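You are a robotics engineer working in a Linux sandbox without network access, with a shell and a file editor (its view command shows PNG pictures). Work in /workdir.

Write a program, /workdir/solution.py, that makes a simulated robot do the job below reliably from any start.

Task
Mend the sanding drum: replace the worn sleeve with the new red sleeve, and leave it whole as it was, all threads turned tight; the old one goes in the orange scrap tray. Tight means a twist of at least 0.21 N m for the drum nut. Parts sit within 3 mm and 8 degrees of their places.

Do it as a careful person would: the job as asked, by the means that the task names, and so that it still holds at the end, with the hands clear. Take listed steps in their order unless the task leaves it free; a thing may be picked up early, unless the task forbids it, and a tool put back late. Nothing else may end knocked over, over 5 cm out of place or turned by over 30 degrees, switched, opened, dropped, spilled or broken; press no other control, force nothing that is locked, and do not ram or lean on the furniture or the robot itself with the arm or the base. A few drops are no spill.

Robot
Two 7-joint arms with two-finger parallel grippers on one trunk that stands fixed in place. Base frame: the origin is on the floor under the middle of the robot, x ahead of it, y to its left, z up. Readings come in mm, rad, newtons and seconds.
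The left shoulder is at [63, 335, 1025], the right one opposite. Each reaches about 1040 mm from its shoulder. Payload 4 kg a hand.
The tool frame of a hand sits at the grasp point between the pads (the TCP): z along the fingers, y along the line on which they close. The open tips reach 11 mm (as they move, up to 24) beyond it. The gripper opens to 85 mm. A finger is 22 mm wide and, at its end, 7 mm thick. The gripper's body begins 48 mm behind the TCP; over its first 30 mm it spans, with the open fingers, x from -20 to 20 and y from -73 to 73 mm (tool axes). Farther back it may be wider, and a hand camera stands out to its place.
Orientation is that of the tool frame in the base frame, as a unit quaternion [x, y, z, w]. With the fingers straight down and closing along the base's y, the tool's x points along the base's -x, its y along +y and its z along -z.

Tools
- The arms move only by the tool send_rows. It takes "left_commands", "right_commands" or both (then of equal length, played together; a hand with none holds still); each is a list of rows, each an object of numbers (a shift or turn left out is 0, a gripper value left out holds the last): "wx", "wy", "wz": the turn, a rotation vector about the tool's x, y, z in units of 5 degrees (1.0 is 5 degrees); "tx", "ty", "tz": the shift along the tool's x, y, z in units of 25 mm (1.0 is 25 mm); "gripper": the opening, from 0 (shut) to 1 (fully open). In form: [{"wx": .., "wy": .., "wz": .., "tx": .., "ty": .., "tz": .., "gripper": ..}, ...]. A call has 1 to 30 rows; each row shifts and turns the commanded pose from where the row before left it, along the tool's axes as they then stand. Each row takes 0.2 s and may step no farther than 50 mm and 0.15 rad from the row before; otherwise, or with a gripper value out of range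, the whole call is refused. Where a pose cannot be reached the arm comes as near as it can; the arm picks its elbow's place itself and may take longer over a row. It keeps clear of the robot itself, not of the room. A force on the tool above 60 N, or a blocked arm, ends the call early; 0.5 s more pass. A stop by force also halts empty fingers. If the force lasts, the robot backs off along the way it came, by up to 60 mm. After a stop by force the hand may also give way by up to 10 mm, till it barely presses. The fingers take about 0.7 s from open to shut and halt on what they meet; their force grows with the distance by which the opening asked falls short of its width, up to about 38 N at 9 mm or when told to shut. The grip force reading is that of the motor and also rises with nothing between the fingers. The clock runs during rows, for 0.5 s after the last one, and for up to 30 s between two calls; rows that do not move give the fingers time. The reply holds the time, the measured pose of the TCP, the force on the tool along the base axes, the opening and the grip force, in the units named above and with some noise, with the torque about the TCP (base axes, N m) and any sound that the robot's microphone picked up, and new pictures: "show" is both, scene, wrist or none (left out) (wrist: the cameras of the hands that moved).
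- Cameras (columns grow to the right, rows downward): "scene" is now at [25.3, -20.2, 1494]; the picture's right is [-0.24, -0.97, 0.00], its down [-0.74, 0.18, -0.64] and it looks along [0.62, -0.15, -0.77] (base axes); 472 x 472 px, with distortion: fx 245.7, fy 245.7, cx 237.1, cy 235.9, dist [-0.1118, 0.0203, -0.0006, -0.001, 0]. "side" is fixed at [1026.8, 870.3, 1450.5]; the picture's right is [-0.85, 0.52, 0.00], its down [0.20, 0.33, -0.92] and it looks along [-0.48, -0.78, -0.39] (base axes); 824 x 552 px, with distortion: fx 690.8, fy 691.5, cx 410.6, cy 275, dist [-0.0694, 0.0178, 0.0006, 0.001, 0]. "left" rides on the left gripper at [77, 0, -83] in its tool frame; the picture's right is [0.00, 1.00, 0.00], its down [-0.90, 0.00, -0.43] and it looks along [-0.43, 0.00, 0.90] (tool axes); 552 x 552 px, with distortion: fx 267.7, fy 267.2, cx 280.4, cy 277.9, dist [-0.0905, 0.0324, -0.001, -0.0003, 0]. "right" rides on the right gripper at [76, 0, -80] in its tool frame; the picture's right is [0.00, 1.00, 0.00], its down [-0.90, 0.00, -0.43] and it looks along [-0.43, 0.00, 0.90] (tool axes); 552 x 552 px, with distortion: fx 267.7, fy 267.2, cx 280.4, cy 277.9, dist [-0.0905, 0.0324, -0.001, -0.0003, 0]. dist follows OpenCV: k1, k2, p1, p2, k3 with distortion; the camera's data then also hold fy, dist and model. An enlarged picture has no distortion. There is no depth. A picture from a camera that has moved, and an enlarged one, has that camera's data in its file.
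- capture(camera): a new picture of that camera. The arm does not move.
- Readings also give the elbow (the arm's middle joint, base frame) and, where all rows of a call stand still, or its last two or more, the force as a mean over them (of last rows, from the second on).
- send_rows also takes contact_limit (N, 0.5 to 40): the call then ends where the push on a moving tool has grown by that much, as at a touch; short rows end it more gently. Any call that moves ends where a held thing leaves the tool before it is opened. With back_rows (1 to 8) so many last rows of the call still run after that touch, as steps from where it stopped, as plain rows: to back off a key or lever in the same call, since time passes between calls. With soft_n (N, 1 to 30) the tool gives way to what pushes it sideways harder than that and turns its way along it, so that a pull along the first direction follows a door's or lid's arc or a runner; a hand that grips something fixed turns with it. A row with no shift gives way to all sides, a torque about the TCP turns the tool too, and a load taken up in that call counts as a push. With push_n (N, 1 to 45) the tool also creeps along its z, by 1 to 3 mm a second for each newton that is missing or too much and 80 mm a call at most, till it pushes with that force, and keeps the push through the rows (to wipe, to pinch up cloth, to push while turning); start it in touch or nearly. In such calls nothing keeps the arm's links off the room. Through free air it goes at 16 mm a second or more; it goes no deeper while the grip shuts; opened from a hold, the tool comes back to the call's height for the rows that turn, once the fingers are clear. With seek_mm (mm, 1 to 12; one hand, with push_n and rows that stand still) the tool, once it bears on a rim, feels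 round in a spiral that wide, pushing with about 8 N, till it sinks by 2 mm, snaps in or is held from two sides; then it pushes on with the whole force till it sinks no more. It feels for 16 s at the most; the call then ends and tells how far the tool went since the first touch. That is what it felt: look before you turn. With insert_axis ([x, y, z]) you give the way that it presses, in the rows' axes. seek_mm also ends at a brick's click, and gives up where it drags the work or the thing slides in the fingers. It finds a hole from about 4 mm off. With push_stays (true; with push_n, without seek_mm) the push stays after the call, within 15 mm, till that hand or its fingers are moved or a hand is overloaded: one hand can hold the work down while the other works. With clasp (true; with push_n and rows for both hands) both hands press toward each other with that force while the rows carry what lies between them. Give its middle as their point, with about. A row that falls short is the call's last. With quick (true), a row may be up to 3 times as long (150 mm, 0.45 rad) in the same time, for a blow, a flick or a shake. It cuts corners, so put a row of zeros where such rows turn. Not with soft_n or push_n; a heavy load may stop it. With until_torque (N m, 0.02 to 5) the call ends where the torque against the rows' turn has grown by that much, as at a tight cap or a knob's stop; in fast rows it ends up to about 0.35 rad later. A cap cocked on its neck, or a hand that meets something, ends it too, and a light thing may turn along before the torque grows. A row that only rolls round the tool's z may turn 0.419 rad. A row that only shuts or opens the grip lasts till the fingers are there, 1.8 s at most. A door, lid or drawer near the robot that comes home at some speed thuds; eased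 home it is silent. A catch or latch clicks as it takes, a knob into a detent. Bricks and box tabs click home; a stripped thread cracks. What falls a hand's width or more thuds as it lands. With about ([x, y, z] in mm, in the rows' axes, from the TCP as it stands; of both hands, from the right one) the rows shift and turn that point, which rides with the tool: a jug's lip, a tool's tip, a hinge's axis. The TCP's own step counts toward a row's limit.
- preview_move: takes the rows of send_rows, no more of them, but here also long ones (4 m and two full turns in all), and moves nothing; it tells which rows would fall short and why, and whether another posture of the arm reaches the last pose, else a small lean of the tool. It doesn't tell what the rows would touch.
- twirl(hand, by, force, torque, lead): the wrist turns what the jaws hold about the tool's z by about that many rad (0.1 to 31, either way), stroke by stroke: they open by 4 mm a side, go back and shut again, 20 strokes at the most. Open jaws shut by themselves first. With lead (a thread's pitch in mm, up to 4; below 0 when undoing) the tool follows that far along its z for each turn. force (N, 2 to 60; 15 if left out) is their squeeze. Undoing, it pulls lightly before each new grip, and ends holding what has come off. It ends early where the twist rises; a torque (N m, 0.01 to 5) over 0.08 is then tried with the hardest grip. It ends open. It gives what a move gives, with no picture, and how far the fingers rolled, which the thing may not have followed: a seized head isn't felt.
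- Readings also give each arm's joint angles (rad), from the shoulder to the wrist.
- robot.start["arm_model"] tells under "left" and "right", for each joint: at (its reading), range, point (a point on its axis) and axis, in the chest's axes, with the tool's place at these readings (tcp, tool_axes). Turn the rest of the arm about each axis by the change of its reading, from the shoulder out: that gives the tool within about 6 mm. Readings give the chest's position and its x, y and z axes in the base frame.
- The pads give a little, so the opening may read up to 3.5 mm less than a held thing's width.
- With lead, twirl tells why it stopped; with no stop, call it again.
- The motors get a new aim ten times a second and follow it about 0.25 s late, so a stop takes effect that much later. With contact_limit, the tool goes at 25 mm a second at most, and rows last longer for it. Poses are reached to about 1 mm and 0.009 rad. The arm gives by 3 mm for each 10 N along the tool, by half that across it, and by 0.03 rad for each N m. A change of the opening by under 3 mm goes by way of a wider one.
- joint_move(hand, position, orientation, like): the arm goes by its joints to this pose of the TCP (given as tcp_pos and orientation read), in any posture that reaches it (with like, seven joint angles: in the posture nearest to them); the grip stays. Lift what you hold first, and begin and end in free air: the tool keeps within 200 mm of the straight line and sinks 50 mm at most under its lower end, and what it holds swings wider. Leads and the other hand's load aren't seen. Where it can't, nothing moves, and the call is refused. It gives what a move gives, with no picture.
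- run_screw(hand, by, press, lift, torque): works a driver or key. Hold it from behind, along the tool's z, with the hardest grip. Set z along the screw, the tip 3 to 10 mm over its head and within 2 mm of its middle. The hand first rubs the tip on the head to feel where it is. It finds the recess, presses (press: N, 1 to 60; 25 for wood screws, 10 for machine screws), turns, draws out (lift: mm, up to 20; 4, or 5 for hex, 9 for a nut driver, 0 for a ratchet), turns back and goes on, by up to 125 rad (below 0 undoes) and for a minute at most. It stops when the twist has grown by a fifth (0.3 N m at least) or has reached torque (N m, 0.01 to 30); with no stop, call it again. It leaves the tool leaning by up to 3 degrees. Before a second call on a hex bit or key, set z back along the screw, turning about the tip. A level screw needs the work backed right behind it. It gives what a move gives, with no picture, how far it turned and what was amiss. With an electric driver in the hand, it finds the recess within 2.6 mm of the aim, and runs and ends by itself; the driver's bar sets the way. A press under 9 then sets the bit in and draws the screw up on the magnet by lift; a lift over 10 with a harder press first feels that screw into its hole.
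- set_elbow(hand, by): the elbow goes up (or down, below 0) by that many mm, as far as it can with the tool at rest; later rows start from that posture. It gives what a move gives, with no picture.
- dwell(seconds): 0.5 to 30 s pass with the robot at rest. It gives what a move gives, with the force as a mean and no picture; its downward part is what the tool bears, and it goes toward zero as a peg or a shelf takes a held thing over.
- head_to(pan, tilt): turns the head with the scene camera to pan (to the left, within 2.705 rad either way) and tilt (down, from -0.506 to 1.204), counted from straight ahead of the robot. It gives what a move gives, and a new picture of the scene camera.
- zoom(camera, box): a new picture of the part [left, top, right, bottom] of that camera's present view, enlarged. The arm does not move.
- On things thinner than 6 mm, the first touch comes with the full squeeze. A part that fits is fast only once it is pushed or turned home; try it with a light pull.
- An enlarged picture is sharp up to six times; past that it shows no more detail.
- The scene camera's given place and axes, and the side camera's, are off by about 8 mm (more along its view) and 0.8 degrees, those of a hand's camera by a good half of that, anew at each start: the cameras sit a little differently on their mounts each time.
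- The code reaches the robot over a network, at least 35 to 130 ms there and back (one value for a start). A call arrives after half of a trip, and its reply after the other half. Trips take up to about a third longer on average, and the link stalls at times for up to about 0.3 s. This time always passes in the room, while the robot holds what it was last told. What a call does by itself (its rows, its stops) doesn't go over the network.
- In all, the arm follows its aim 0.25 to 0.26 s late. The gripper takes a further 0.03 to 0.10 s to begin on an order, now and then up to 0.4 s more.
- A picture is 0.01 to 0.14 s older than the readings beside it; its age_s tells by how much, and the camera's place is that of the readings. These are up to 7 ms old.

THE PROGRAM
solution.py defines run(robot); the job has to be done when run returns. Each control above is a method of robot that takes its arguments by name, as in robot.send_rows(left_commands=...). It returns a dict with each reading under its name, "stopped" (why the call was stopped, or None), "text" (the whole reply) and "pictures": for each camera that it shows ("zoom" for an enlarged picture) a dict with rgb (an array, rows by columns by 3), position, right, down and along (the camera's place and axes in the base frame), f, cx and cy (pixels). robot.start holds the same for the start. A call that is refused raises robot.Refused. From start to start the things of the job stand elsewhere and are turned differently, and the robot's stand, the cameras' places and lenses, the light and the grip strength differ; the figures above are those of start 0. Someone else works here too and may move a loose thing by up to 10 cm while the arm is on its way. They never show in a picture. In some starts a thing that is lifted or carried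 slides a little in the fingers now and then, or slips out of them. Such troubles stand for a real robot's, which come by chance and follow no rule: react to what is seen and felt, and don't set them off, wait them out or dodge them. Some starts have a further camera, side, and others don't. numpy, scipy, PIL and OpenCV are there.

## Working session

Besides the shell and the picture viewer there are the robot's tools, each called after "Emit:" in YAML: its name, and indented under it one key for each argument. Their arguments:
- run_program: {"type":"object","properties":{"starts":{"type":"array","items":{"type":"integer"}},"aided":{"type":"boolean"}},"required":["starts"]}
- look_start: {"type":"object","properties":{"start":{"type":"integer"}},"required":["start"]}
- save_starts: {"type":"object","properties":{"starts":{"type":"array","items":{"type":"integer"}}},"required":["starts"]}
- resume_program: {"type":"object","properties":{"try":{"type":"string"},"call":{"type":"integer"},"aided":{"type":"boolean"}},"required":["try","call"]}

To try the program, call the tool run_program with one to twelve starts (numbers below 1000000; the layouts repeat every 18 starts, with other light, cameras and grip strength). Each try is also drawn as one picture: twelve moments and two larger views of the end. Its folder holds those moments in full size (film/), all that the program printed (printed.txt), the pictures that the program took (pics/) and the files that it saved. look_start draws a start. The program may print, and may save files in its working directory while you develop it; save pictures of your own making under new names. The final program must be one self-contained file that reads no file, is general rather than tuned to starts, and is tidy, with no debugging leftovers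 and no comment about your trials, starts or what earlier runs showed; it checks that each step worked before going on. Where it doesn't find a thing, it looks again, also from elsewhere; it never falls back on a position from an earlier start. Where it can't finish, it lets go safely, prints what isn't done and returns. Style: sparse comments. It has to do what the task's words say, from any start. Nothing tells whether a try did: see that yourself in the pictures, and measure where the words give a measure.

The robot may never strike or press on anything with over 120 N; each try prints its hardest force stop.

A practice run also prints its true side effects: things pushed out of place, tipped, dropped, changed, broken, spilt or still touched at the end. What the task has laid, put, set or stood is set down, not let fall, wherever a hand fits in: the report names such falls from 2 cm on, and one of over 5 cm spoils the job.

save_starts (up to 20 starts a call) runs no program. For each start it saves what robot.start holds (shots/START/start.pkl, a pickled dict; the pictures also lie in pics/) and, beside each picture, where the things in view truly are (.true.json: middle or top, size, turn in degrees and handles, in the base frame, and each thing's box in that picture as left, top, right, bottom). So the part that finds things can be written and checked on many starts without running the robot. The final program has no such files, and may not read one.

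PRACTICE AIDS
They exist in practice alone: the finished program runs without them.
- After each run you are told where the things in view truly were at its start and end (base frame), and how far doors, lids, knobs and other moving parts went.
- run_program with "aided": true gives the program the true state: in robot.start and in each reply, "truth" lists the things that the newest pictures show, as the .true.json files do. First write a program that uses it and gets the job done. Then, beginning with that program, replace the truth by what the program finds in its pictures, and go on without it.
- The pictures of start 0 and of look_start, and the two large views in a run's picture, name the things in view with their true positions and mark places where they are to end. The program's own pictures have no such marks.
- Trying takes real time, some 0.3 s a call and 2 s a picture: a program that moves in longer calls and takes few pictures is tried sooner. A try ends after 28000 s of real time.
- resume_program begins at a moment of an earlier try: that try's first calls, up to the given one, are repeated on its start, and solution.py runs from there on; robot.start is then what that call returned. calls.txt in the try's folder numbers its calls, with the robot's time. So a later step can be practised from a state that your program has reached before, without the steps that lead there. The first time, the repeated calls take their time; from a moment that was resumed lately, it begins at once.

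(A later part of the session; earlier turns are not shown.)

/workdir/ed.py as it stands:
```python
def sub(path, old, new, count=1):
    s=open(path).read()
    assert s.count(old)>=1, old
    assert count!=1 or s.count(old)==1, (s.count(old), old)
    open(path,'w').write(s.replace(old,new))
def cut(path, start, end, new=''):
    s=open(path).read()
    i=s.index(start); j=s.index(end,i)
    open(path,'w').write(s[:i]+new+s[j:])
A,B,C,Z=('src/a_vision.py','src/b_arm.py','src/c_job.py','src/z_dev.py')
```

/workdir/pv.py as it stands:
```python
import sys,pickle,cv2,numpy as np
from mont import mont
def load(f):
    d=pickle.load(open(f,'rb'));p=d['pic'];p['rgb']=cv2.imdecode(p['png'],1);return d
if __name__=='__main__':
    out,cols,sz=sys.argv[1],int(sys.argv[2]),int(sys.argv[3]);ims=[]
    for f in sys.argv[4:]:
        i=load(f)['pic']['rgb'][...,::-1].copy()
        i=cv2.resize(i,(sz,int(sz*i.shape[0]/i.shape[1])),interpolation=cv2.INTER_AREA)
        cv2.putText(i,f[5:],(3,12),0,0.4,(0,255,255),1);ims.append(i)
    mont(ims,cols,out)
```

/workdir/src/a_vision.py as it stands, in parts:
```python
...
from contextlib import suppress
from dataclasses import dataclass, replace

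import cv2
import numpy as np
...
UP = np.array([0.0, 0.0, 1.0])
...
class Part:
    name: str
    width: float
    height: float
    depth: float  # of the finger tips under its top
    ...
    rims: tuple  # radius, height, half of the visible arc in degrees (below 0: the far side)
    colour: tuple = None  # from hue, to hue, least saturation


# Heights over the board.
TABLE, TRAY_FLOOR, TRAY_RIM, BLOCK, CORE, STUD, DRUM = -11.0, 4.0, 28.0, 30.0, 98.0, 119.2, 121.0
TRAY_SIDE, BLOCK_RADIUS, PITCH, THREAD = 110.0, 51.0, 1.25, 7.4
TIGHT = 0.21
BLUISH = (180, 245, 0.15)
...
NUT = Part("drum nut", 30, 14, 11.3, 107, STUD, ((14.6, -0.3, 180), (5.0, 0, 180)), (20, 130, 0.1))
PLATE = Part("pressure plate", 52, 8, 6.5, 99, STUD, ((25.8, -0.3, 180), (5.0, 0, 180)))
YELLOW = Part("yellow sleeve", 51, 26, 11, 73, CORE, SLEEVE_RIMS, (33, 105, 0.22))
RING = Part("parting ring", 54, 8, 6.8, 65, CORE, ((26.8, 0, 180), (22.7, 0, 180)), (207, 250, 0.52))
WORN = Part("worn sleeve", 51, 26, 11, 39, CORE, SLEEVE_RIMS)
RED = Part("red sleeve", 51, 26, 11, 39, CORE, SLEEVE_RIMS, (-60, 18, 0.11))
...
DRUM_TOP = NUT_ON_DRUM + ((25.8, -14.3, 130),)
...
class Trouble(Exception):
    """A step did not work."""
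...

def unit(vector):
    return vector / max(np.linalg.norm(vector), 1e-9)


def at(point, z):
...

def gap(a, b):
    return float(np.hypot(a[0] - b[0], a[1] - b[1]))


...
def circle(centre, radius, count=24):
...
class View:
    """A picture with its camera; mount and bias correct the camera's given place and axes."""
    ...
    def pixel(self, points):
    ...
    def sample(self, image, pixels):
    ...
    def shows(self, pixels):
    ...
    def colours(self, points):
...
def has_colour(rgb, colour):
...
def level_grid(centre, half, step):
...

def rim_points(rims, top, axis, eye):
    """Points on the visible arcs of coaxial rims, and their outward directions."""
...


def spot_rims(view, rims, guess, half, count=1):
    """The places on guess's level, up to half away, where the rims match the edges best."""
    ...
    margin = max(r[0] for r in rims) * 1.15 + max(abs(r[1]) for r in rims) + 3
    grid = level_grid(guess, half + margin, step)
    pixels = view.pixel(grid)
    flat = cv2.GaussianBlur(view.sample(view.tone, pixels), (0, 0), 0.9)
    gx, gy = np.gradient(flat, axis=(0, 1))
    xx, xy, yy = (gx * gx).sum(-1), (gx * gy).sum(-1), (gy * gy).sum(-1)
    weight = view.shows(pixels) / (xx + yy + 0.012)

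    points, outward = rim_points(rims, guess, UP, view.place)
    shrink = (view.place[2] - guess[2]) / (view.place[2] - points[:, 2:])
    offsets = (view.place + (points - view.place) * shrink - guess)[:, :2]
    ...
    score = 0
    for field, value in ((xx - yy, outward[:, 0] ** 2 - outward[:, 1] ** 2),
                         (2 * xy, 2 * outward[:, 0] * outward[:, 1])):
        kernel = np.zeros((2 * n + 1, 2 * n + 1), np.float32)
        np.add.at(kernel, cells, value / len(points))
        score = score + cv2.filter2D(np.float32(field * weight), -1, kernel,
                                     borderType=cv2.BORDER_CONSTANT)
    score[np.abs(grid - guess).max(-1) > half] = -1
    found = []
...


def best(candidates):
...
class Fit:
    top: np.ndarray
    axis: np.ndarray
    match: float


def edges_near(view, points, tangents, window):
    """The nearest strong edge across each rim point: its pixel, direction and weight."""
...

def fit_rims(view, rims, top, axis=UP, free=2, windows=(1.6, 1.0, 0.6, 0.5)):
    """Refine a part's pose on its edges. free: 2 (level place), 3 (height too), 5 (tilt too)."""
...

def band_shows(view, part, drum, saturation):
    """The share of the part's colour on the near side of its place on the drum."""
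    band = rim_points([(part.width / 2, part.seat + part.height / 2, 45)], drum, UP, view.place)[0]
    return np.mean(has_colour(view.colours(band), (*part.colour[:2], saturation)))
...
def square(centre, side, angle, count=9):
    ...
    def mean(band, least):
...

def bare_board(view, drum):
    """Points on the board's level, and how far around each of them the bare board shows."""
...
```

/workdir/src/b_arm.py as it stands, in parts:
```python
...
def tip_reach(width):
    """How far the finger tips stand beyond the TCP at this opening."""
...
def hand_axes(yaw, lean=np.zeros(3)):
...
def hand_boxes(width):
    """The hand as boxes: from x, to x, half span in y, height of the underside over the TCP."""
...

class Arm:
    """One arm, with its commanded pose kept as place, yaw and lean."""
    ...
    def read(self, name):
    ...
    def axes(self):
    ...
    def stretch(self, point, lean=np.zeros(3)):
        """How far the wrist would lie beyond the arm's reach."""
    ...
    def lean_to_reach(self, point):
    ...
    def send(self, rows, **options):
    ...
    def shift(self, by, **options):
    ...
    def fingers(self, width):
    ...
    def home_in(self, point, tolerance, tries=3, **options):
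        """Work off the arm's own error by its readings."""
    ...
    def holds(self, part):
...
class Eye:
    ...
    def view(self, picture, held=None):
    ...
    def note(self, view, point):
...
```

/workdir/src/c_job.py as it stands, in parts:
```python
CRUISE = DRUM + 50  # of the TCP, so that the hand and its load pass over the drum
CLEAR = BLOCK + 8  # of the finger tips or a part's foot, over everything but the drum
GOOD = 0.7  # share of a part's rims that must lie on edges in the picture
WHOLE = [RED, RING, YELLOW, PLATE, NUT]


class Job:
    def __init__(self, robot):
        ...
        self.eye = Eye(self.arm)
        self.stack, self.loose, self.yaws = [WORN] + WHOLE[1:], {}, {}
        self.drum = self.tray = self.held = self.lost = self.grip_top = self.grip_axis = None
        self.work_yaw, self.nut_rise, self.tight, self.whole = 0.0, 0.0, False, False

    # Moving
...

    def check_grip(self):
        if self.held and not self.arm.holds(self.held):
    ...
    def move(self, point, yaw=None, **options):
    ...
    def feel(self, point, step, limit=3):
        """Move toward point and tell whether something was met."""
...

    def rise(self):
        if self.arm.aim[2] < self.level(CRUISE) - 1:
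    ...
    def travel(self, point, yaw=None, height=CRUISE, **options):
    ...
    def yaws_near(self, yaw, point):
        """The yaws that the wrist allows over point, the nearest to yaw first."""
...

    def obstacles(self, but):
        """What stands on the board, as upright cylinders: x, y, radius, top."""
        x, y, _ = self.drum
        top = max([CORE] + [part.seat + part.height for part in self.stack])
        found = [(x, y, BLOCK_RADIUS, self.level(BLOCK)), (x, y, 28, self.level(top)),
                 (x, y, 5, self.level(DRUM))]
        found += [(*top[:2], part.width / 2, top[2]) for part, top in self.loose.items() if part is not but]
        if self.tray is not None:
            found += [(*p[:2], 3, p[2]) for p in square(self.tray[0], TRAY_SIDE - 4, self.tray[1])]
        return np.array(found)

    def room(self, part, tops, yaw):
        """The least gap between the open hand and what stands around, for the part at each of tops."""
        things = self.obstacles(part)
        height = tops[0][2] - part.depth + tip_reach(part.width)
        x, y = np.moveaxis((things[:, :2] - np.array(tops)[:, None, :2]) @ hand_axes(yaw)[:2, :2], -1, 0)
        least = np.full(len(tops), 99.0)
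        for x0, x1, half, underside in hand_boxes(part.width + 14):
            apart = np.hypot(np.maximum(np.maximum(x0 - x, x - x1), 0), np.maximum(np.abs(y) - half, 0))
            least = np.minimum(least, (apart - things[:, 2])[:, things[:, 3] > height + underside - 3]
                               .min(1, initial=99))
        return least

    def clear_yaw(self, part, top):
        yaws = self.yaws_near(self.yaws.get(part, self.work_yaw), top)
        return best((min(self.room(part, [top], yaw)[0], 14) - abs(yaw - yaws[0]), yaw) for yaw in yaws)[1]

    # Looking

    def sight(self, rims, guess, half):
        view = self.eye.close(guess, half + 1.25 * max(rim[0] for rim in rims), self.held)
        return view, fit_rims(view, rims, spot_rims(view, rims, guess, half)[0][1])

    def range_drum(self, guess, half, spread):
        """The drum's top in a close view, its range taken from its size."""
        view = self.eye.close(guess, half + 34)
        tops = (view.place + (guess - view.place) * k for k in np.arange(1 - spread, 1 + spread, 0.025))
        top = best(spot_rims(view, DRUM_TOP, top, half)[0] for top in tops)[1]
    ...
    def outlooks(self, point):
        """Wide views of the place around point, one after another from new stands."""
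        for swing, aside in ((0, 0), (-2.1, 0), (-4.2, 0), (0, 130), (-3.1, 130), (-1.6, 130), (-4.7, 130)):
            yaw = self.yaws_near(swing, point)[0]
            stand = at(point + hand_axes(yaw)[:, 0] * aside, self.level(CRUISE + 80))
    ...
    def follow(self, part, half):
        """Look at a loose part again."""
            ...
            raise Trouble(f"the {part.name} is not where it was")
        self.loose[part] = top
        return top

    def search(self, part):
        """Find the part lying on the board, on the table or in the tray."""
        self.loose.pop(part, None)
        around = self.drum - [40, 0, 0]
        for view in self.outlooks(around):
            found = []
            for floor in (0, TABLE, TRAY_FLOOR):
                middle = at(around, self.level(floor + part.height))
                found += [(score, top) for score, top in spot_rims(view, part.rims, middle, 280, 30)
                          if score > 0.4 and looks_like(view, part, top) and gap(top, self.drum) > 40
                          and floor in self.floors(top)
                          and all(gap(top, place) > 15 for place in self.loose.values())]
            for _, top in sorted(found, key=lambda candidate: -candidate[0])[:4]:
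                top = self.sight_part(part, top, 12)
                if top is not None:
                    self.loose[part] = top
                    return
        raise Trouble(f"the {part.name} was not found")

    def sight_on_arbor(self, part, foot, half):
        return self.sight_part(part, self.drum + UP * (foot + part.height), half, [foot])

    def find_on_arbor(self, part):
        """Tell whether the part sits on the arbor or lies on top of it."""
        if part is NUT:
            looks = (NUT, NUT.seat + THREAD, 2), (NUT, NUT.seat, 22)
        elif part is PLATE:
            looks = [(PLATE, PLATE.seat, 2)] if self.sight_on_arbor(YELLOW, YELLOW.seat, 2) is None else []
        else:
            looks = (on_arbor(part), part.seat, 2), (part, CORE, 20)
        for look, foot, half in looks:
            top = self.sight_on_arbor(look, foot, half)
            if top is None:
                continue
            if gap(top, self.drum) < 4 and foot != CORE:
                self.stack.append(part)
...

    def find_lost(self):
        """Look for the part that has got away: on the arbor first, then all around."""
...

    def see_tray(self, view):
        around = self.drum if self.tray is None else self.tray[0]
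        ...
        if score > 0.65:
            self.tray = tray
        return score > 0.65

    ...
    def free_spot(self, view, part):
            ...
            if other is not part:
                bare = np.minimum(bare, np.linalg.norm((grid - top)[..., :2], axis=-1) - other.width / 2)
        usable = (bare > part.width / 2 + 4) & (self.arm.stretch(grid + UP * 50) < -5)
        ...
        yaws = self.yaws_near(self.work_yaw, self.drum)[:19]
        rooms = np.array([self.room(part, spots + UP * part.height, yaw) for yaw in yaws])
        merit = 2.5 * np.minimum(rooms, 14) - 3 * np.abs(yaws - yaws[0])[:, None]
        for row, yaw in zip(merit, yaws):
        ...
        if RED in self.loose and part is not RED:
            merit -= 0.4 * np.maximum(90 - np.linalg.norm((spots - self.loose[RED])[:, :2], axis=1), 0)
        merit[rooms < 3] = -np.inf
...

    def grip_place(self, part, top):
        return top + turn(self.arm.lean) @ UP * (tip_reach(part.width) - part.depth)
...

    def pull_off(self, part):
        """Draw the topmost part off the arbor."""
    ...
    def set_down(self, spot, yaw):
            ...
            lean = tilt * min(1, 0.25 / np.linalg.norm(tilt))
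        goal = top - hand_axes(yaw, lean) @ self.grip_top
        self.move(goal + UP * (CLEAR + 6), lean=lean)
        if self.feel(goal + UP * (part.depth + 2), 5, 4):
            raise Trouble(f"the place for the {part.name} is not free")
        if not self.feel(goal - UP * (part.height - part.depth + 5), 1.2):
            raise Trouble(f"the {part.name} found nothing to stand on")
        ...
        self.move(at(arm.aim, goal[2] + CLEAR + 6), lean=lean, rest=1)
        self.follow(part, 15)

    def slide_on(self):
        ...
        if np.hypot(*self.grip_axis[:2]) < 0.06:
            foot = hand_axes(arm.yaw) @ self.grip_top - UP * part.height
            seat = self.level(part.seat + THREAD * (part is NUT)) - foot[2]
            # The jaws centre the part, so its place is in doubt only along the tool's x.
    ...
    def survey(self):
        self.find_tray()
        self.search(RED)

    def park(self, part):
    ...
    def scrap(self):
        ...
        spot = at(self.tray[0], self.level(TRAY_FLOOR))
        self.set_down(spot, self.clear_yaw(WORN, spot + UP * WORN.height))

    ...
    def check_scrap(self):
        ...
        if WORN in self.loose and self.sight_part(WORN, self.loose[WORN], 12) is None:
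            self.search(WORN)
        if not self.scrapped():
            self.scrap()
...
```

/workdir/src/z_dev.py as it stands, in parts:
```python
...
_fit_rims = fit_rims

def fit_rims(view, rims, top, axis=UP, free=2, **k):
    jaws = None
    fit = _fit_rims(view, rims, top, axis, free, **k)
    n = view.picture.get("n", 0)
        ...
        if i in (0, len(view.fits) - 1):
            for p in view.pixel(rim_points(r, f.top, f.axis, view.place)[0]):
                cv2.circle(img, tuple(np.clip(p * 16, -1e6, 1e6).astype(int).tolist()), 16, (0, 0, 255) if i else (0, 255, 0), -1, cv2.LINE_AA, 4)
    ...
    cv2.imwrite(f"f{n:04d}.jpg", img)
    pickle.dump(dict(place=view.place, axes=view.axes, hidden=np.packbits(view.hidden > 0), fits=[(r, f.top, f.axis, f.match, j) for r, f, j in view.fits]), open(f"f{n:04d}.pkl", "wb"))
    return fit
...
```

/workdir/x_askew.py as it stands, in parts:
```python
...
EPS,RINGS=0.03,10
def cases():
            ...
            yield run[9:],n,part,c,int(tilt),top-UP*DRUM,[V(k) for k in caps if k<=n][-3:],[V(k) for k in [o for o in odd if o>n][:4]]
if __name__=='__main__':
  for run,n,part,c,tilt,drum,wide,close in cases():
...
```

```bash
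cd /workdir && cat > x_askew_lib.py <<'E'
def units(vectors):
    return vectors / np.linalg.norm(vectors, axis=-1, keepdims=True)


def outline(part, centres, axes):
    """For each pose: points on the part's edges, their tangents, and two normals of which one must face the eye."""
    level = units(np.cross(axes, [1e-3, 0, 1]))
    ring = circle(np.zeros(3), 1, 16)[:, :2]
    out = ring[:, :1] * level[:, None] + ring[:, 1:] * np.cross(axes, level)[:, None]
    axis = np.broadcast_to(axes[:, None], out.shape)
    around, rise = np.cross(axis, out), axis * part.height / 2
    (outer, *_), (inner, *_) = part.rims[:2]
    pieces = [(out * outer + rise, around, axis, out), (out * outer - rise, around, -axis, out),
              (out * inner + rise, around, axis, axis)]
    points, *rest = (np.concatenate(piece, 1) for piece in zip(*pieces))
    return points + centres[:, None], *rest


def pose_scores(maps, part, poses):
    points, tangents, face, side = outline(part, poses[:, :3], units(poses[:, 3:]))
    total = 0
    for eye, corner, step, field in maps:
        rays = points - eye
        rays /= -rays[..., 2:]
        cells = np.clip((eye + rays * (eye[2] - corner[2]) - corner)[..., :2] / step + 0.5, 0, len(field) - 1).astype(int)
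        way = (tangents + rays * tangents[..., 2:]) @ [1, 1j, 0]
        weight = np.minimum((rays * face).sum(-1), (rays * side).sum(-1)) < 0
        total += (weight * -(field[cells[..., 0], cells[..., 1]] * way.conj() ** 2).real).sum(1) / (weight * abs(way) ** 2).sum(1)
    return total / len(maps)


def edge_map(view, middle, half, step):
    grid = level_grid(middle, half, step)
    pixels = view.pixel(grid)
    flat = cv2.GaussianBlur(view.sample(view.tone, pixels), (0, 0), 0.9)
    gx, gy = np.gradient(flat, axis=(0, 1))
    field = ((gx + 1j * gy) ** 2).sum(-1)
    strength = cv2.dilate(abs(field), np.ones((DIL, DIL)))
    return view.place, grid[0, 0], step, field * view.shows(pixels) / (strength + EPS)


def spot_askew(views, part, middle, half, step, allowed, N):
    rng = np.random.default_rng(0)
    maps = [edge_map(view, middle, half[0] + 60, step) for view in views]
    poses = np.c_[middle + rng.uniform(-1, 1, (N, 3)) * half, units(rng.normal(size=(N, 3))) * part.width / 2]
    poses[:, 5] = abs(poses[:, 5])
    poses = poses[allowed(poses)]
    scores = np.concatenate([pose_scores(maps, part, some) for some in np.array_split(poses, len(poses) // 2000 + 1)])
    for keep, jitter in ((600, 2), (300, 1.5), (150, 1.5), (80, 1), (60, 0.7), (60, 0.5), (60, 0.3)):
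        poses = poses[np.argsort(-scores)[:keep]]
        trials = poses[:, None] + rng.normal(size=(len(poses), 30, 6)) * jitter * (np.arange(30) > 0)[:, None]
        flat = trials.reshape(-1, 6)
        scores = (pose_scores(maps, part, flat) * allowed(flat)).reshape(-1, 30)
        poses, scores = trials[np.arange(len(poses)), scores.argmax(1)], scores.max(1)
    found = []
    for k in np.argsort(-scores):
        if all(gap(poses[k], other) > 15 for _, other, _ in found):
            found.append((scores[k], poses[k, :3], unit(poses[k, 3:])))
    return found
E
python - <<'E'
s=open('x_askew.py').read()
i=s.index("if __name__")
s=s[:i]+'''def truths(run,n):
    out={}
    for l in open(f'runs/023_{run}/log.txt'):
        if int(re.match(r'\\[(\\d+)',l)[1])>n: break
        for name,c in re.findall(r'\\|([a-z ]+) \\[(.*?)\\] t',l): out[name]=np.array(c.split(','),float)
    return out
DIL=5
if __name__=='__main__':
  for a in sys.argv[2:]: exec(a)
  for run,n,part,c,tilt,drum,wide,close in cases():
    print(run,n,part.name,c,min(tilt,180-tilt))
    T=truths(run,n)
    others=[v for k,v in T.items() if any(w in k for w in ('sleeve','ring','plate','nut')) and part.name not in k]
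    def allowed(p):
        up=abs(units(p[:,3:])[:,2]); foot=p[:,2]-drum[2]-part.width/2*np.sqrt(1-up**2)-part.height/2*up
        ok=(foot>-4)&(foot<4+30*up**4)&((up>0.4)|(part.height>10))&(np.linalg.norm((p[:,:3]-drum)[:,:2],axis=1)>40)
        for o in others: ok&=np.linalg.norm((p[:,:3]-o)[:,:2],axis=1)>10
        return ok
    if 'w' in sys.argv[1] and c[2]<880:
        t=time.time()
        f=spot_askew(wide,part,drum+[0,0,22],np.array([160,160,22]),1.5,allowed,400000)
        print('  wide %.0fs'%(time.time()-t),[f"{s:.2f}/{np.linalg.norm(p-c):.0f}/{np.degrees(np.arccos(abs(a[2]))):.0f}" for s,p,a in f[:7]])
    if 'c' in sys.argv[1]:
        t=time.time()
        f=spot_askew(close[:3],part,c+[3,-4,5],np.array([14,14,16]),0.6,lambda p:(abs(units(p[:,3:])[:,2])>0.4)|(part.height>10),30000)
        print('  close %.0fs'%(time.time()-t),[f"{s:.2f} {p-c} {np.degrees(np.arccos(abs(a[2]))):.0f}" for s,p,a in f[:3]])
'''
open('x_askew.py','w').write(s)
E
time python x_askew.py wc EPS=0.012
```

```text
start11 200 pressure plate [377. -68. 832.] 51
  wide 5s ['0.70/142/63', '0.68/137/63', '0.68/152/62', '0.67/169/64', '0.66/171/66', '0.64/188/51', '0.63/119/60']
  close 2s ['0.54 [ 12.37 -21.96  17.36] 65', '0.45 [-0.01  0.94  2.37] 51', '0.35 [ -5.89 -23.99  10.17] 64']
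start11 274 parting ring [412.  51. 822.] 18
  wide 4s ['0.67/259/63', '0.65/250/63', '0.63/188/57', '0.62/212/62', '0.61/232/64', '0.61/194/60', '0.61/4/20']
  close 2s ['0.69 [0.02 0.19 1.39] 19']
start11 486 yellow sleeve [340. -19. 836.] 90
  wide 5s ['0.77/4/90', '0.74/136/69', '0.70/159/69', '0.69/87/63', '0.68/146/63', '0.67/96/69', '0.66/174/64']
  close 2s ['0.69 [ 0.05 -0.69  1.8 ] 89']
start14 226 parting ring [418. 112. 832.] 47
  wide 4s ['0.70/247/64', '0.67/219/64', '0.67/123/64', '0.67/200/63', '0.67/236/61', '0.64/133/63', '0.63/115/64']
  close 2s ['0.58 [-0.21 -0.74 -2.84] 48']
start14 330 yellow sleeve [382.  46. 827.] 10
  wide 5s ['0.71/146/63', '0.71/189/63', '0.70/105/69', '0.70/130/69', '0.70/173/63', '0.70/130/64', '0.66/88/61']
  close 2s ['0.67 [ 0.43 -0.71 -3.43] 10']
start16 226 parting ring [474. -32. 842.] 5
  wide 5s ['0.59/165/64', '0.58/183/55', '0.57/161/55', '0.56/2/5', '0.56/192/66', '0.55/138/65', '0.54/155/56']
  close 2s ['0.72 [ 0.33 -0.76  0.66] 6']
start16 255 drum nut [ 528. -130.  825.] 90
  wide 6s ['0.66/83/87', '0.64/185/67', '0.64/148/55', '0.62/126/53', '0.61/68/89', '0.61/183/55', '0.61/108/70']
  close 3s ['0.51 [ 14.32 -22.33   8.07] 67', '0.46 [3.69 1.05 0.35] 81']
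start16 506 yellow sleeve [505. -90. 910.] 36
  close 2s ['0.66 [0.22 0.49 0.71] 36']
start7 199 pressure plate [399.  -3. 829.] 38
  wide 5s ['0.64/214/50', '0.61/142/60', '0.60/156/60', '0.60/213/55', '0.59/170/61', '0.58/213/51', '0.57/225/49']
  close 2s ['0.54 [-0.04 -0.7   2.71] 38']
start7 228 yellow sleeve [352.  52. 836.] 90
  wide 6s ['0.57/107/65', '0.57/192/80', '0.57/255/53', '0.55/210/78', '0.55/160/82', '0.55/90/64', '0.55/125/62']
  close 2s ['0.69 [-0.29 -0.27  2.6 ] 90']
start7 256 parting ring [474.  97. 831.] 41
  wide 5s ['0.65/218/60', '0.64/188/60', '0.61/162/56', '0.61/171/62', '0.56/149/56', '0.55/223/49', '0.55/209/55']
  close 2s ['0.57 [-0.48 -0.41  1.68] 42']
real	1m19.040s
user	1m16.550s
sys	0m2.584s
```

```bash
cd /workdir && python - <<'E'
from ed import *
cut('x_askew_lib.py','def outline','def edge_map','''def outline(part):
    """The edges that an eye sees, as points and tangents along: across, toward the eye, the axis."""
    (outer, *_), (inner, *_) = part.rims[:2]
    ring, half = circle(np.zeros(3), 1, 16), UP * part.height / 2
    sides = [side * outer + k * half for side in ring[::8] for k in (-0.6, 0, 0.6)]
    points = [*ring * outer + half, *ring * inner + half, *ring[1:8] * outer - half, *sides]
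    return np.array(points), np.r_[np.cross(UP, [*ring, *ring, *ring[1:8]]), [UP] * 6]


def pose_scores(maps, part, poses):
    """How well the edges fit each pose, taking the worse of two directions, so that a line is no match."""
    centres, axes = poses[:, None, :3], units(poses[:, 3:])
    points, tangents = outline(part)
    total = 0
    for eye, corner, step, field in maps:
        sight = eye - poses[:, :3]
        facing = axes * np.sign((axes * sight).sum(1, keepdims=True))
        across = units(np.cross(sight, facing))
        frames = np.stack([across, np.cross(facing, across), facing], 1)
        rays, ways = centres + points @ frames - eye, np.r_[tangents, [[1, 0, 0]]] @ frames
        rays /= -rays[..., 2:]
        cells = (eye + rays * (eye[2] - corner[2]) - corner) / step + 0.5
        cells = np.clip(cells, 0, len(field) - 1).astype(int)
        ways = ((ways + rays[:, [*range(len(points)), 0]] * ways[..., 2:]) @ [1, 1j, 0]) ** 2
        ways, across = ways[:, :-1], ways[:, -1:] / abs(ways[:, -1:])
        fits = -(field[cells[..., 0], cells[..., 1]] * ways.conj()).real / abs(ways)
        weights = [abs(ways) + k * (ways * across.conj()).real for k in (-1, 1)]
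        total += np.array([(weight * fits).sum(1) / weight.sum(1) for weight in weights])
    return total.min(0) / len(maps)


''')
E
time python x_askew.py wc EPS=0.012
```

```text
start11 200 pressure plate [377. -68. 832.] 51
  wide 5s ['0.43/6/52', '0.31/201/38', '0.31/188/16', '0.28/131/17', '0.27/101/64']
  close 2s ['0.46 [0.47 0.89 3.05] 51']
start11 274 parting ring [412.  51. 822.] 18
  wide 5s ['0.59/5/24']
  close 2s ['0.65 [0.2  0.49 2.03] 21']
start11 486 yellow sleeve [340. -19. 836.] 90
  wide 5s ['0.78/1/90', '0.38/138/9']
  close 2s ['0.63 [-0.09  0.37  1.58] 89']
start14 226 parting ring [418. 112. 832.] 47
  wide 5s ['0.44/7/32']
  close 2s ['0.56 [-0.44 -0.79 -2.83] 47']
start14 330 yellow sleeve [382.  46. 827.] 10
  wide 6s ['0.51/1/14']
  close 3s ['0.64 [-0.38 -0.74 -2.95] 11']
start16 226 parting ring [474. -32. 842.] 5
  wide 5s ['0.58/1/8']
  close 2s ['0.73 [ 0.26 -0.83  0.44] 4']
start16 255 drum nut [ 528. -130.  825.] 90
  wide 6s ['0.40/4/71', '0.32/115/75', '0.29/104/76', '0.29/79/67', '0.29/149/82', '0.28/143/82', '0.27/128/80']
  close 3s ['0.42 [ 0.73 -0.53  4.84] 78']
start16 506 yellow sleeve [505. -90. 910.] 36
  close 2s ['0.62 [0.01 0.63 1.52] 36']
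start7 199 pressure plate [399.  -3. 829.] 38
  wide 5s ['0.40/5/48', '0.33/212/17']
  close 2s ['0.49 [ 0.29 -0.33  2.53] 39']
start7 228 yellow sleeve [352.  52. 836.] 90
  wide 6s ['0.67/3/89', '0.40/193/7', '0.37/131/8']
  close 3s ['0.66 [-0.39 -0.48  2.85] 90']
start7 256 parting ring [474.  97. 831.] 41
  wide 5s ['0.53/5/38']
  close 2s ['0.54 [-0.59  0.1   2.9 ] 43']
real	1m23.915s
user	1m22.361s
sys	0m1.701s
```

```bash
cd /workdir && python - <<'E'
from ed import *
# vision
sub(A,'''TRAY_SIDE, BLOCK_RADIUS, PITCH, THREAD = 110.0, 51.0, 1.25, 7.4''','''TRAY_SIDE, BLOCK_SIDE, PITCH, THREAD = 110.0, 74.0, 1.25, 7.4''')
sub(A,'''    colour: tuple = None  # from hue, to hue, least saturation
''','''    colour: tuple = None  # from hue, to hue, least saturation

    def drop(self, axis):
        """How far its lowest point lies under its centre."""
        sine = np.hypot(axis[..., 0], axis[..., 1])
        return self.width / 2 * sine + self.height / 2 * np.abs(axis[..., 2])
''')
sub(A,'''def unit(vector):
    return vector / max(np.linalg.norm(vector), 1e-9)
''','''def unit(vectors):
    return vectors / np.maximum(np.linalg.norm(vectors, axis=-1, keepdims=True), 1e-9)
''')
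sub(A,'''def gap(a, b):
    return float(np.hypot(a[0] - b[0], a[1] - b[1]))
''','''def gap(a, b):
    return np.linalg.norm((a - b)[..., :2], axis=-1)
''')
sub(A,'''def rim_points(rims, top, axis, eye):''','''def level_slopes(view, middle, half, step):
    """The picture laid on middle's level: the points, their slopes as complex numbers, and which show."""
    grid = level_grid(middle, half, step)
    pixels = view.pixel(grid)
    gx, gy = np.gradient(cv2.GaussianBlur(view.sample(view.tone, pixels), (0, 0), 0.9), axis=(0, 1))
    return grid, gx + 1j * gy, view.shows(pixels)


def rim_points(rims, top, eye, axis=UP):''')
sub(A,'''    grid = level_grid(guess, half + margin, step)
    pixels = view.pixel(grid)
    flat = cv2.GaussianBlur(view.sample(view.tone, pixels), (0, 0), 0.9)
    gx, gy = np.gradient(flat, axis=(0, 1))
    xx, xy, yy = (gx * gx).sum(-1), (gx * gy).sum(-1), (gy * gy).sum(-1)
    weight = view.shows(pixels) / (xx + yy + 0.012)

    points, outward = rim_points(rims, guess, UP, view.place)
''','''    grid, slopes, shown = level_slopes(view, guess, half + margin, step)
    edges = (slopes ** 2).sum(-1) * shown / ((np.abs(slopes) ** 2).sum(-1) + 0.012)

    points, outward = rim_points(rims, guess, view.place)
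''')
sub(A,'''    for field, value in ((xx - yy, outward[:, 0] ** 2 - outward[:, 1] ** 2),
                         (2 * xy, 2 * outward[:, 0] * outward[:, 1])):
        kernel = np.zeros((2 * n + 1, 2 * n + 1), np.float32)
        np.add.at(kernel, cells, value / len(points))
        score = score + cv2.filter2D(np.float32(field * weight), -1, kernel,
                                     borderType=cv2.BORDER_CONSTANT)
''','''    for take in (np.real, np.imag):
        kernel = np.zeros((2 * n + 1, 2 * n + 1), np.float32)
        np.add.at(kernel, cells, take((outward @ [1, 1j, 0]) ** 2) / len(points))
        score = score + cv2.filter2D(np.float32(take(edges)), -1, kernel, borderType=cv2.BORDER_CONSTANT)
''')
sub(A,'''    top: np.ndarray
    axis: np.ndarray
''','''    top: np.ndarray
''')
cut(A,'def fit_rims','def band_shows','''def fit_rims(view, rims, top, free=2, windows=(1.6, 1.0, 0.6, 0.5)):
    """Refine a part's place on its edges: on its level (free = 2), or its height too (3)."""
    scale, ways = view.scale(top), np.eye(3)[:free]
    for window in windows:
        points, outward = rim_points(rims, top, view.place)
        pixels, normal, weight = edges_near(view, points, np.cross(UP, outward), max(window * scale, 1.2))

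        def miss(shift):
            return ((view.pixel(points + shift @ ways) - pixels) * normal).sum(1) / scale

        solved = least_squares(lambda shift: np.r_[miss(shift) * weight, 0.02 * shift], np.zeros(free),
                               loss="cauchy", f_scale=max(window / 3, 0.4 / scale), max_nfev=12).x
        close = np.abs(miss(solved)) < max(0.45, 0.9 / scale)
        top = top + solved @ ways
    return Fit(top, float(np.mean(close * weight)))


def outline(part):
    """Points and tangents of the edges that an eye sees; x lies across the view, z along the axis."""
    (outer, *_), (inner, *_) = part.rims[:2]
    ring, half = circle(np.zeros(3), 1, 16), UP * part.height / 2
    sides = [side * outer + k * half for side in ring[::8] for k in (-0.6, 0, 0.6)]
    points = [*ring * outer + half, *ring * inner + half, *ring[1:8] * outer - half, *sides]
    return np.array(points), np.r_[np.cross(UP, [*ring, *ring, *ring[1:8]]), [UP] * 6]


def pose_scores(maps, part, poses):
    """How well the edges fit each pose. The worse of two directions counts, so that a line is no match."""
    points, tangents = outline(part)
    total = 0
    for eye, grid, edges in maps:
        corner, sight = grid[0, 0], eye - poses[:, :3]
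        facing = unit(poses[:, 3:]) * np.sign((poses[:, 3:] * sight).sum(1, keepdims=True))
        across = unit(np.cross(sight, facing))
        frames = np.stack([across, np.cross(facing, across), facing], 1)
        rays, ways = points @ frames - sight[:, None], tangents @ frames
        rays /= -rays[..., 2:]
        cells = (eye + rays * (eye[2] - corner[2]) - corner) / (grid[1, 0, 0] - corner[0])
        cells = np.clip(cells + 0.5, 0, len(grid) - 1).astype(int)
        ways = ((ways + rays * ways[..., 2:]) @ [1, 1j, 0]) ** 2 + 1e-9
        fits = -(edges[cells[..., 0], cells[..., 1]] * ways.conj()).real / np.abs(ways)
        along = (ways * np.exp(-1j * np.angle(ways[:, 4:5]))).real
        total += np.array([np.average(fits, 1, np.abs(ways) + k * along) for k in (-1, 1)])
    return total.min(0) / len(maps)


def spot_poses(views, part, centres, step, allowed):
    """The part's likeliest poses at any tilt, by hill climbing from centres: score, centre and axis."""
    maps, random = [], np.random.default_rng(0)
    for view in views:
        grid, slopes, shown = level_slopes(view, centres.mean(0), np.ptp(centres[:, 0]) / 2 + 60, step)
        edges = (slopes ** 2).sum(-1) * shown
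        maps.append((view.place, grid, edges / (cv2.dilate(np.abs(edges), np.ones((5, 5))) + 0.012)))

    def rate(poses):
        scores = np.full(len(poses), -1.0)
        valid = np.flatnonzero(allowed(poses[:, :3], unit(poses[:, 3:])))
        for some in np.array_split(valid, len(valid) // 2000 + 1):
            scores[some] = pose_scores(maps, part, poses[some])
        return scores

    poses = np.c_[centres, unit(random.normal(size=centres.shape)) * part.width / 2]
    scores = rate(poses)
    for keep, jitter in ((600, 2), (300, 1.5), (150, 1.5), (80, 1), (60, 0.7), (60, 0.5), (60, 0.3)):
        trials = poses[np.argsort(-scores)[:keep], None] + np.zeros((30, 6))
        trials[:, 1:] += random.normal(0, jitter, trials[:, 1:].shape)
        scores = rate(trials.reshape(-1, 6)).reshape(keep, -1)
        poses, scores = trials[np.arange(keep), scores.argmax(1)], scores.max(1)
    found = []
    for k in np.argsort(-scores):
        if all(gap(poses[k, :3], other) > 15 for _, other, _ in found):
            found.append((scores[k], poses[k, :3], unit(poses[k, 3:]) * np.sign(poses[k, 5])))
    return found


def scatter(middle, half, count):
    return middle + np.random.default_rng(1).uniform(-1, 1, (count, 3)) * half


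def looks_like(view, part, top, axis=UP):
    middle = (part.rims[0][0] + part.rims[1][0]) / 2
    face = view.colours(rim_points([(middle, 0, part.rims[0][2])], top, view.place, axis)[0])
    if part.colour:
        return np.mean(has_colour(face, part.colour) | (part is NUT) & (face.min(-1) > 215)) > 0.5
    return all(np.mean(has_colour(face, (*other.colour[:2], 0.6))) < 0.5 for other in (YELLOW, RING))


''')
sub(A,'''45)], drum, UP, view.place)[0]''','''45)], drum, view.place)[0]''')
sub(A,'''def bare_board(view, drum):''','''def board_turn(view, drum):
    """The direction of the straight edges around the drum, but for quarter turns."""
    _, slopes, shown = level_slopes(view, drum, 110, 1.5)
    edges = (slopes ** 2).sum(-1) * shown
    return np.angle(np.sum((edges / (np.abs(edges) + 0.1)) ** 2)) / 4


def bare_board(view, drum):''')
s=open(Z).read()
s=s.replace('''def fit_rims(view, rims, top, axis=UP, free=2, **k):
    jaws = None
    fit = _fit_rims(view, rims, top, axis, free, **k)''','''def fit_rims(view, rims, top, free=2, **k):
    jaws = None
    fit = _fit_rims(view, rims, top, free, **k)''').replace("rim_points(r, f.top, f.axis, view.place)","rim_points(r, f.top, view.place)").replace("(r, f.top, f.axis, f.match, j)","(r, f.top, UP, f.match, j)")
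open(Z,'w').write(s)
E
cat > x_t.py <<'E'
import re,glob,time,numpy as np
exec(open('src/a_vision.py').read())
from pv import load
old={}; exec(open('keep/src_022/a_vision.py').read(),old)
out=[]
for run in sorted(glob.glob('runs/022*')):
    T=open(run+'/log.txt').read()
    m=re.search(r'calibrated \[(.*?)\] \[.*?\] \[(.*?)\] \[(.*?)\]',T)
    top,mount,bias=[np.array(s.split(),float) for s in m.groups()]
    ns=re.findall(r'\[(\d+) \d+s\] >> (?:tray|spot)',T)
    vs=[View(load(f'{run}/p{int(n):04d}.pkl')['pic'],mount,bias) for n in ns[:5]]
    print(run,[round(np.degrees(board_turn(v,top-UP*DRUM))%90) for v in vs],end=' ')
    a=spot_rims(vs[0],DRUM_TOP,top+[3,2,0],30)[0]; b=old['spot_rims'](vs[0],DRUM_TOP,top+[3,2,0],30)[0]
    fa=fit_rims(vs[0],DRUM_TOP,a[1],free=3); fb=old['fit_rims'](vs[0],DRUM_TOP,a[1],free=3)
    print(round(a[0]-b[0],5),np.abs(a[1]-b[1]).max(),np.abs(fa.top-fb.top).max().round(4),round(fa.match-fb.match,4))
E
python x_t.py
```

```text
runs/022_start199 [44, 45, 45, 44, 44] 0.0 0.0 0.0 0.0
runs/022_start200 [44, 44, 44, 45, 44] 0.0 0.0 0.0 0.0
runs/022_start201 [44, 44, 45, 45, 45] 0.0 0.0 0.0 0.0
runs/022_start202 [44, 43, 43, 43, 43] 0.0 0.0 0.0 0.0
runs/022_start203 [44, 44, 44, 45, 44] 0.0 0.0 0.0 0.0
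runs/022_start204 [44, 44, 45, 45, 44] 0.0 0.0 0.0 0.0
runs/022_start205 [90, 90, 90, 89, 90] 0.0 0.0 0.0 0.0
runs/022_start206 [45, 44, 44, 45, 45] 0.0 0.0 0.0 0.0
runs/022_start207 [44, 44, 44, 45, 44] 0.0 0.0 0.0 0.0
runs/022_start208 [44, 44, 44, 44, 44] 0.0 0.0 0.0 0.0
runs/022_start209 [90, 90, 90, 0, 0] 0.0 0.0 0.0 0.0
runs/022_start210 [43, 44, 45, 45, 44] 0.0 0.0 0.0 0.0
```

```bash
cd /workdir && python - <<'E'
from ed import *
sub(C,'''WHOLE = [RED, RING, YELLOW, PLATE, NUT]
''','''WHOLE = [RED, RING, YELLOW, PLATE, NUT]
SWINGS = (0, -2.1, -4.2)  # of the hand, for views from all around
''')
sub(C,'''        self.stack, self.loose, self.yaws = [WORN] + WHOLE[1:], {}, {}
        self.drum = self.tray = self.held = self.lost = self.grip_top = self.grip_axis = None
        self.work_yaw, self.nut_rise, self.tight, self.whole = 0.0, 0.0, False, False
''','''        self.stack, self.loose, self.yaws, self.bumps = [WORN] + WHOLE[1:], {}, {}, []
        self.drum = self.tray = self.held = self.lost = self.grip_centre = self.grip_axis = None
        self.work_yaw = self.block_turn = self.nut_rise = 0.0
        self.tight = self.whole = False
''')
sub(C,'''    def check_grip(self):''','''    def stack_height(self):
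        return max([RED.seat] + [part.seat + part.height for part in self.stack])

    def check_grip(self):''')
cut(C,'    def obstacles(self, but):','    # Looking','''    def obstacles(self, but):
        """Points on the upper edges of what stands on the board."""
        rims = (28, BLOCK + 25), (28, self.stack_height()), (23, CORE), (5, DRUM)
        found = [circle(self.drum + UP * height, radius) for radius, height in rims]
        found += [circle(top, part.width / 2) for part, top in self.loose.items() if part is not but]
        found += [square(self.drum + UP * BLOCK, BLOCK_SIDE, self.block_turn)]
        found += [square(self.tray[0], side, self.tray[1]) for side in (TRAY_SIDE - 8, TRAY_SIDE + 2)]
        return np.concatenate(found)

    def room(self, part, places, axes):
        """The least gap between the open hand and what stands around, with the TCP at each of places."""
        x, y, z = np.moveaxis((self.obstacles(part) - places[..., None, :]) @ axes, -1, 0)
        gaps = [np.max([x0 - x, x - x1, np.abs(y) - half, 4 * (underside + z)], 0)
                for x0, x1, half, underside in hand_boxes(part.width + 14)]
        between = (np.abs(y) < part.width / 2 - 2) & (z > -40)
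        return np.where(between, 99, np.min(gaps, 0)).min(-1)

    def best_grip(self, part, top, axis=UP, leans=6):
        """A yaw that spans the part's level width, and a lean about the jaws' line that makes room."""
        wish = np.arctan2(axis[1], axis[0]) if axis[2] < 0.99 else self.yaws.get(part, self.work_yaw)
        yaws, over, found = self.yaws_near(wish, top), at(top, self.level(CRUISE)), []
        reach = self.arm.lean_to_reach(over)
        for yaw in yaws:
            jaws = hand_axes(yaw)[:, 1]
            bumps = sum(gap(top, place) < 8 and abs(jaws @ way) > 0.95 for place, way in self.bumps)
            for angle in 0.1 * np.arange(-leans, leans + 1):
                if angle and self.arm.stretch(over, reach + jaws * angle) > 0:
                    continue
                axes = hand_axes(yaw, reach + jaws * angle)
                room = self.room(part, grip_place(part, top, axis, axes), axes)
                askew = np.arccos(min(abs(axes[:, 2] @ axis), 1)) + 8 * max(abs(jaws @ axis) - 0.1, 0)
                merit = 20 * min(room, 2) + min(room, 14) - 120 * askew - 30 * bumps - abs(yaw - yaws[0])
                found.append((merit, yaw, jaws * angle, room))
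        note("best grip", part.name, best(found))
        return best(found)[1:3]

''')
sub(B,'''class Arm:''','''def grip_place(part, top, axis, axes):
    """The TCP's place for a grip: deeper on a tilted part, and with the tips clear of its floor."""
    deep = part.depth - part.height / 2
    deep += (7 - deep) * np.hypot(axis[0], axis[1])
    deep = min(deep, (part.drop(axis) - 1.2 - 11 * abs(axes[2, 0])) / -axes[2, 2])
    return top - axis * part.height / 2 + axes[:, 2] * (deep - tip_reach(part.width))


class Arm:''')
sub(C,'''        for swing, aside in ((0, 0), (-2.1, 0), (-4.2, 0), (0, 130), (-3.1, 130), (-1.6, 130), (-4.7, 130)):
''','''        for swing, aside in [(swing, 0) for swing in SWINGS] + [(k, 130) for k in (0, -3.1, -1.6, -4.7)]:
''')
sub(C,'''        """Find the part lying on the board, on the table or in the tray."""''','''        """Tell whether the part is found lying flat on the board, on the table or in the tray."""''')
sub(C,'''                    self.loose[part] = top
                    return
        raise Trouble(f"the {part.name} was not found")
''','''                    self.loose[part] = top
                    return True
        return False

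    def poses(self, part, views, centres, step):
        """The likeliest poses in which the part could have come to rest: score, top and axis."""
        def allowed(places, axes):
            foot, away = places[:, 2] - part.drop(axes) - self.level(0), gap(places, self.drum)
            rests = (foot > TABLE - 4) & (foot < 8 + BLOCK * axes[:, 2] ** 4) & (away > 40)
            rests |= (foot > self.stack_height() - 4) & (away < 35)
            for other, top in self.loose.items():
                if other is not part:
                    rests &= np.linalg.norm(places - top + UP * other.height / 2, axis=1) > 7
            return rests

        for score, centre, axis in spot_poses(views, part, centres, step, allowed):
            faces = [(view, axis * np.sign((view.place - centre) @ axis)) for view in views]
            note("pose", part.name, score, centre, axis)
            if any(looks_like(view, part, centre + way * part.height / 2, way) for view, way in faces):
                yield score, centre + axis * part.height / 2, axis

    def search_askew(self, part):
        """Places where the part may lie tilted."""
        views = list(islice(self.outlooks(self.drum - [40, 0, 0]), len(SWINGS)))
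        centres = np.r_[scatter(self.drum + [-30, 0, 20], [190, 190, 24], 600000),
                        scatter(self.drum + UP * 90, [35, 35, 45], 40000)]
        found = islice(self.poses(part, views, centres, 1.5), 4)
        return [top - axis * part.height / 2 for score, top, axis in found if score > 0.25]

    def sight_askew(self, part, guess):
        """The part's top and axis, if it lies near guess in whatever way."""
        views = []
        for yaw in sorted(self.yaws_near(swing, guess)[0] for swing in SWINGS):
            self.travel(guess, yaw, self.height_over(guess))
            views.append(self.eye.close(guess, 60))
        score, *pose = next(self.poses(part, views, scatter(guess, 16, 40000), 0.6), [0])
        return pose if score > 0.38 else None
''')
cut(C,'    def find_lost(self):','    def see_tray','''    def on_the_arbor(self, part):
        for swing in SWINGS[:2]:
            self.travel(self.drum, self.yaws_near(self.work_yaw + swing, self.drum)[0], width=85)
            self.arm.send([{}] * 6)
            if self.find_on_arbor(part):
                return True
        return False

    def find_lost(self):
        """Look for the part that has got away, on the arbor first. If it lies askew, lay it flat."""
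        part = self.lost
        flat = self.on_the_arbor(part) or self.search(part)
        if part not in self.stack:
            for guess in [self.loose[part] - UP * part.height / 2] if flat else self.search_askew(part):
                pose = self.sight_askew(part, guess)
                if pose and not (flat and pose[1][2] > 0.993 and abs(pose[0][2] - self.loose[part][2]) < 4):
                    self.grasp(part, *pose, self.hover(part, *pose))
                    self.park(part)
                    break
        note("found", part.name, self.loose.get(part))
        if part not in self.stack and part not in self.loose:
            raise Trouble(f"the {part.name} was not found")
        self.lost = None

''')
sub(C,'''            self.tray = tray
''','''            self.tray, self.block_turn = tray, board_turn(view, self.drum)
''')
sub(C,'''    def rise(self):''','''    def height_over(self, point):
        return max(CRUISE, point[2] - self.level(0) + 55)

    def rise(self):''')
sub(C,'''np.linalg.norm((grid - top)[..., :2], axis=-1) - other.width / 2)''','''gap(grid, top) - other.width / 2)''')
sub(C,'''np.linalg.norm((spots - self.loose[RED])[:, :2], axis=1), 0)''','''gap(spots, self.loose[RED]), 0)''')
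sub(C,'''        rooms = np.array([self.room(part, spots + UP * part.height, yaw) for yaw in yaws])
''','''        places = grip_place(part, spots + UP * part.height, UP, hand_axes(0))
        rooms = np.array([self.room(part, places, hand_axes(yaw)) for yaw in yaws])
''')
cut(C,'    def grip_place(self, part, top):','    def pull_off','''    def grip_place(self, part, top, axis=UP):
        return grip_place(part, top, axis, hand_axes(self.arm.yaw, self.arm.lean))

    def close_on(self, part, top, axis=UP):
        """Go down around the part with open fingers and shut them."""
        arm = self.arm
        goal = self.grip_place(part, top, axis)
        above = goal + UP * (part.depth + 4 + 30 * np.hypot(axis[0], axis[1]))
        arm.shift((above - arm.place) * [1, 1, 0] + UP * (above[2] - arm.aim[2]))
        if self.feel(arm.aim + goal - arm.place, 4, 5):
            self.bumps.append((top, arm.axes[:, 1]))
            raise Trouble(f"the fingers met something beside the {part.name}")
        arm.home_in(goal, 1.0, 1, contact_limit=5)
        arm.fingers(0)
        note("grip", part.name, arm.place - goal, arm.read("width"), arm.read("ft_force"))
        if not arm.holds(part):
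            arm.fingers(part.width + 14)
            self.bumps.append((top, arm.axes[:, 1]))
            raise Trouble(f"the {part.name} was not gripped")

    def take_hold(self, part, top, axis=UP):
        arm = self.arm
        self.held, self.lost = part, None
        self.loose.pop(part, None)
        if part in self.stack:
            self.stack.remove(part)
        self.grip_centre = (top - axis * part.height / 2 - arm.place) @ arm.axes * [1, 0, 1]
        self.grip_axis = unit(axis @ arm.axes * [1, 0, 1]) * -np.sign(axis @ arm.axes[:, 2])

    def let_go(self):
        part, self.held = self.held, None
        self.arm.fingers(part.width + 14)

    def hover(self, part, top, axis=UP):
        """Stand over the part, turned for the grip; gives the lean that the grip needs."""
        yaw, lean = self.best_grip(part, top, axis)
        self.travel(top, yaw, self.height_over(top), width=part.width + 14)
        return lean

    def grasp(self, part, top, axis, lean):
        arm = self.arm
        if lean.any():
            self.move(arm.aim, lean=arm.lean + lean, rest=1)
            if self.feel(at(self.grip_place(part, top, axis), max(self.level(CLEAR), top[2]) + 45), 5, 5):
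                raise Trouble(f"the hand met something over the {part.name}")
        self.close_on(part, top, axis)
        self.take_hold(part, top, axis)
        if self.feel(arm.aim + UP * (50 if lean.any() else 12), 5, 10):
            self.let_go()
            self.lost = part
            raise Trouble(f"the {part.name} is wedged")

    def pick(self, part):
        for _ in range(2):
            known = self.loose[part]
            lean = self.hover(part, known)
            top = self.follow(part, 20)
            if gap(top, known) < 5:
                break
        if not lean.any():
            self.move(at(top, max(self.level(CLEAR), top[2] + 12) + tip_reach(part.width)), rest=1)
            top = self.follow(part, 8)
        self.grasp(part, top, UP, lean)

''')
sub(C,'''        goal = top - hand_axes(yaw, lean) @ self.grip_top
''','''        axes = hand_axes(yaw, lean)
        goal = spot + UP * part.drop(axes @ self.grip_axis) - axes @ self.grip_centre
''')
sub(C,'''goal - UP * (part.height - part.depth + 5), 1.2)''','''goal - UP * (part.height + 5), 1.2)''')
sub(C,'''        self.follow(part, 15)
''','''        self.follow(part, 22)
''')
sub(C,'''hand_axes(arm.yaw) @ self.grip_top - UP * part.height
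''','''hand_axes(arm.yaw) @ self.grip_centre - UP * part.height / 2
''')
sub(C,'''self.clear_yaw(WORN, spot + UP * WORN.height))''','''self.best_grip(WORN, spot + UP * WORN.height, leans=0)[0])''')
sub(C,'''        self.search(RED)
''','''        if not self.search(RED):
            raise Trouble("the red sleeve was not found")
''')
sub(C,'''            self.search(WORN)
''','''            self.lost = WORN
            self.find_lost()
''')
sub(A,'''from dataclasses import dataclass, replace
''','''from dataclasses import dataclass, replace
from itertools import islice
''')
E
grep -n "gap(" src/*.py | grep -v "def gap" | cut -c1-150
```

```text
src/a_vision.py:304:        if all(gap(poses[k, :3], other) > 15 for _, other, _ in found):
src/c_job.py:99:            bumps = sum(gap(top, place) < 8 and abs(jaws @ way) > 0.95 for place, way in self.bumps)
src/c_job.py:248:                          if score > 0.4 and looks_like(view, part, top) and gap(top, self.drum) > 40
src/c_job.py:250:                          and all(gap(top, place) > 15 for place in self.loose.values())]
src/c_job.py:261:            foot, away = places[:, 2] - part.drop(axes) - self.level(0), gap(places, self.drum)
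src/c_job.py:307:            if gap(top, self.drum) < 4 and foot != CORE:
src/c_job.py:356:                bare = np.minimum(bare, gap(grid, top) - other.width / 2)
src/c_job.py:375:            merit -= 0.4 * np.maximum(90 - gap(spots, self.loose[RED]), 0)
src/c_job.py:447:            if gap(top, known) < 5:
```

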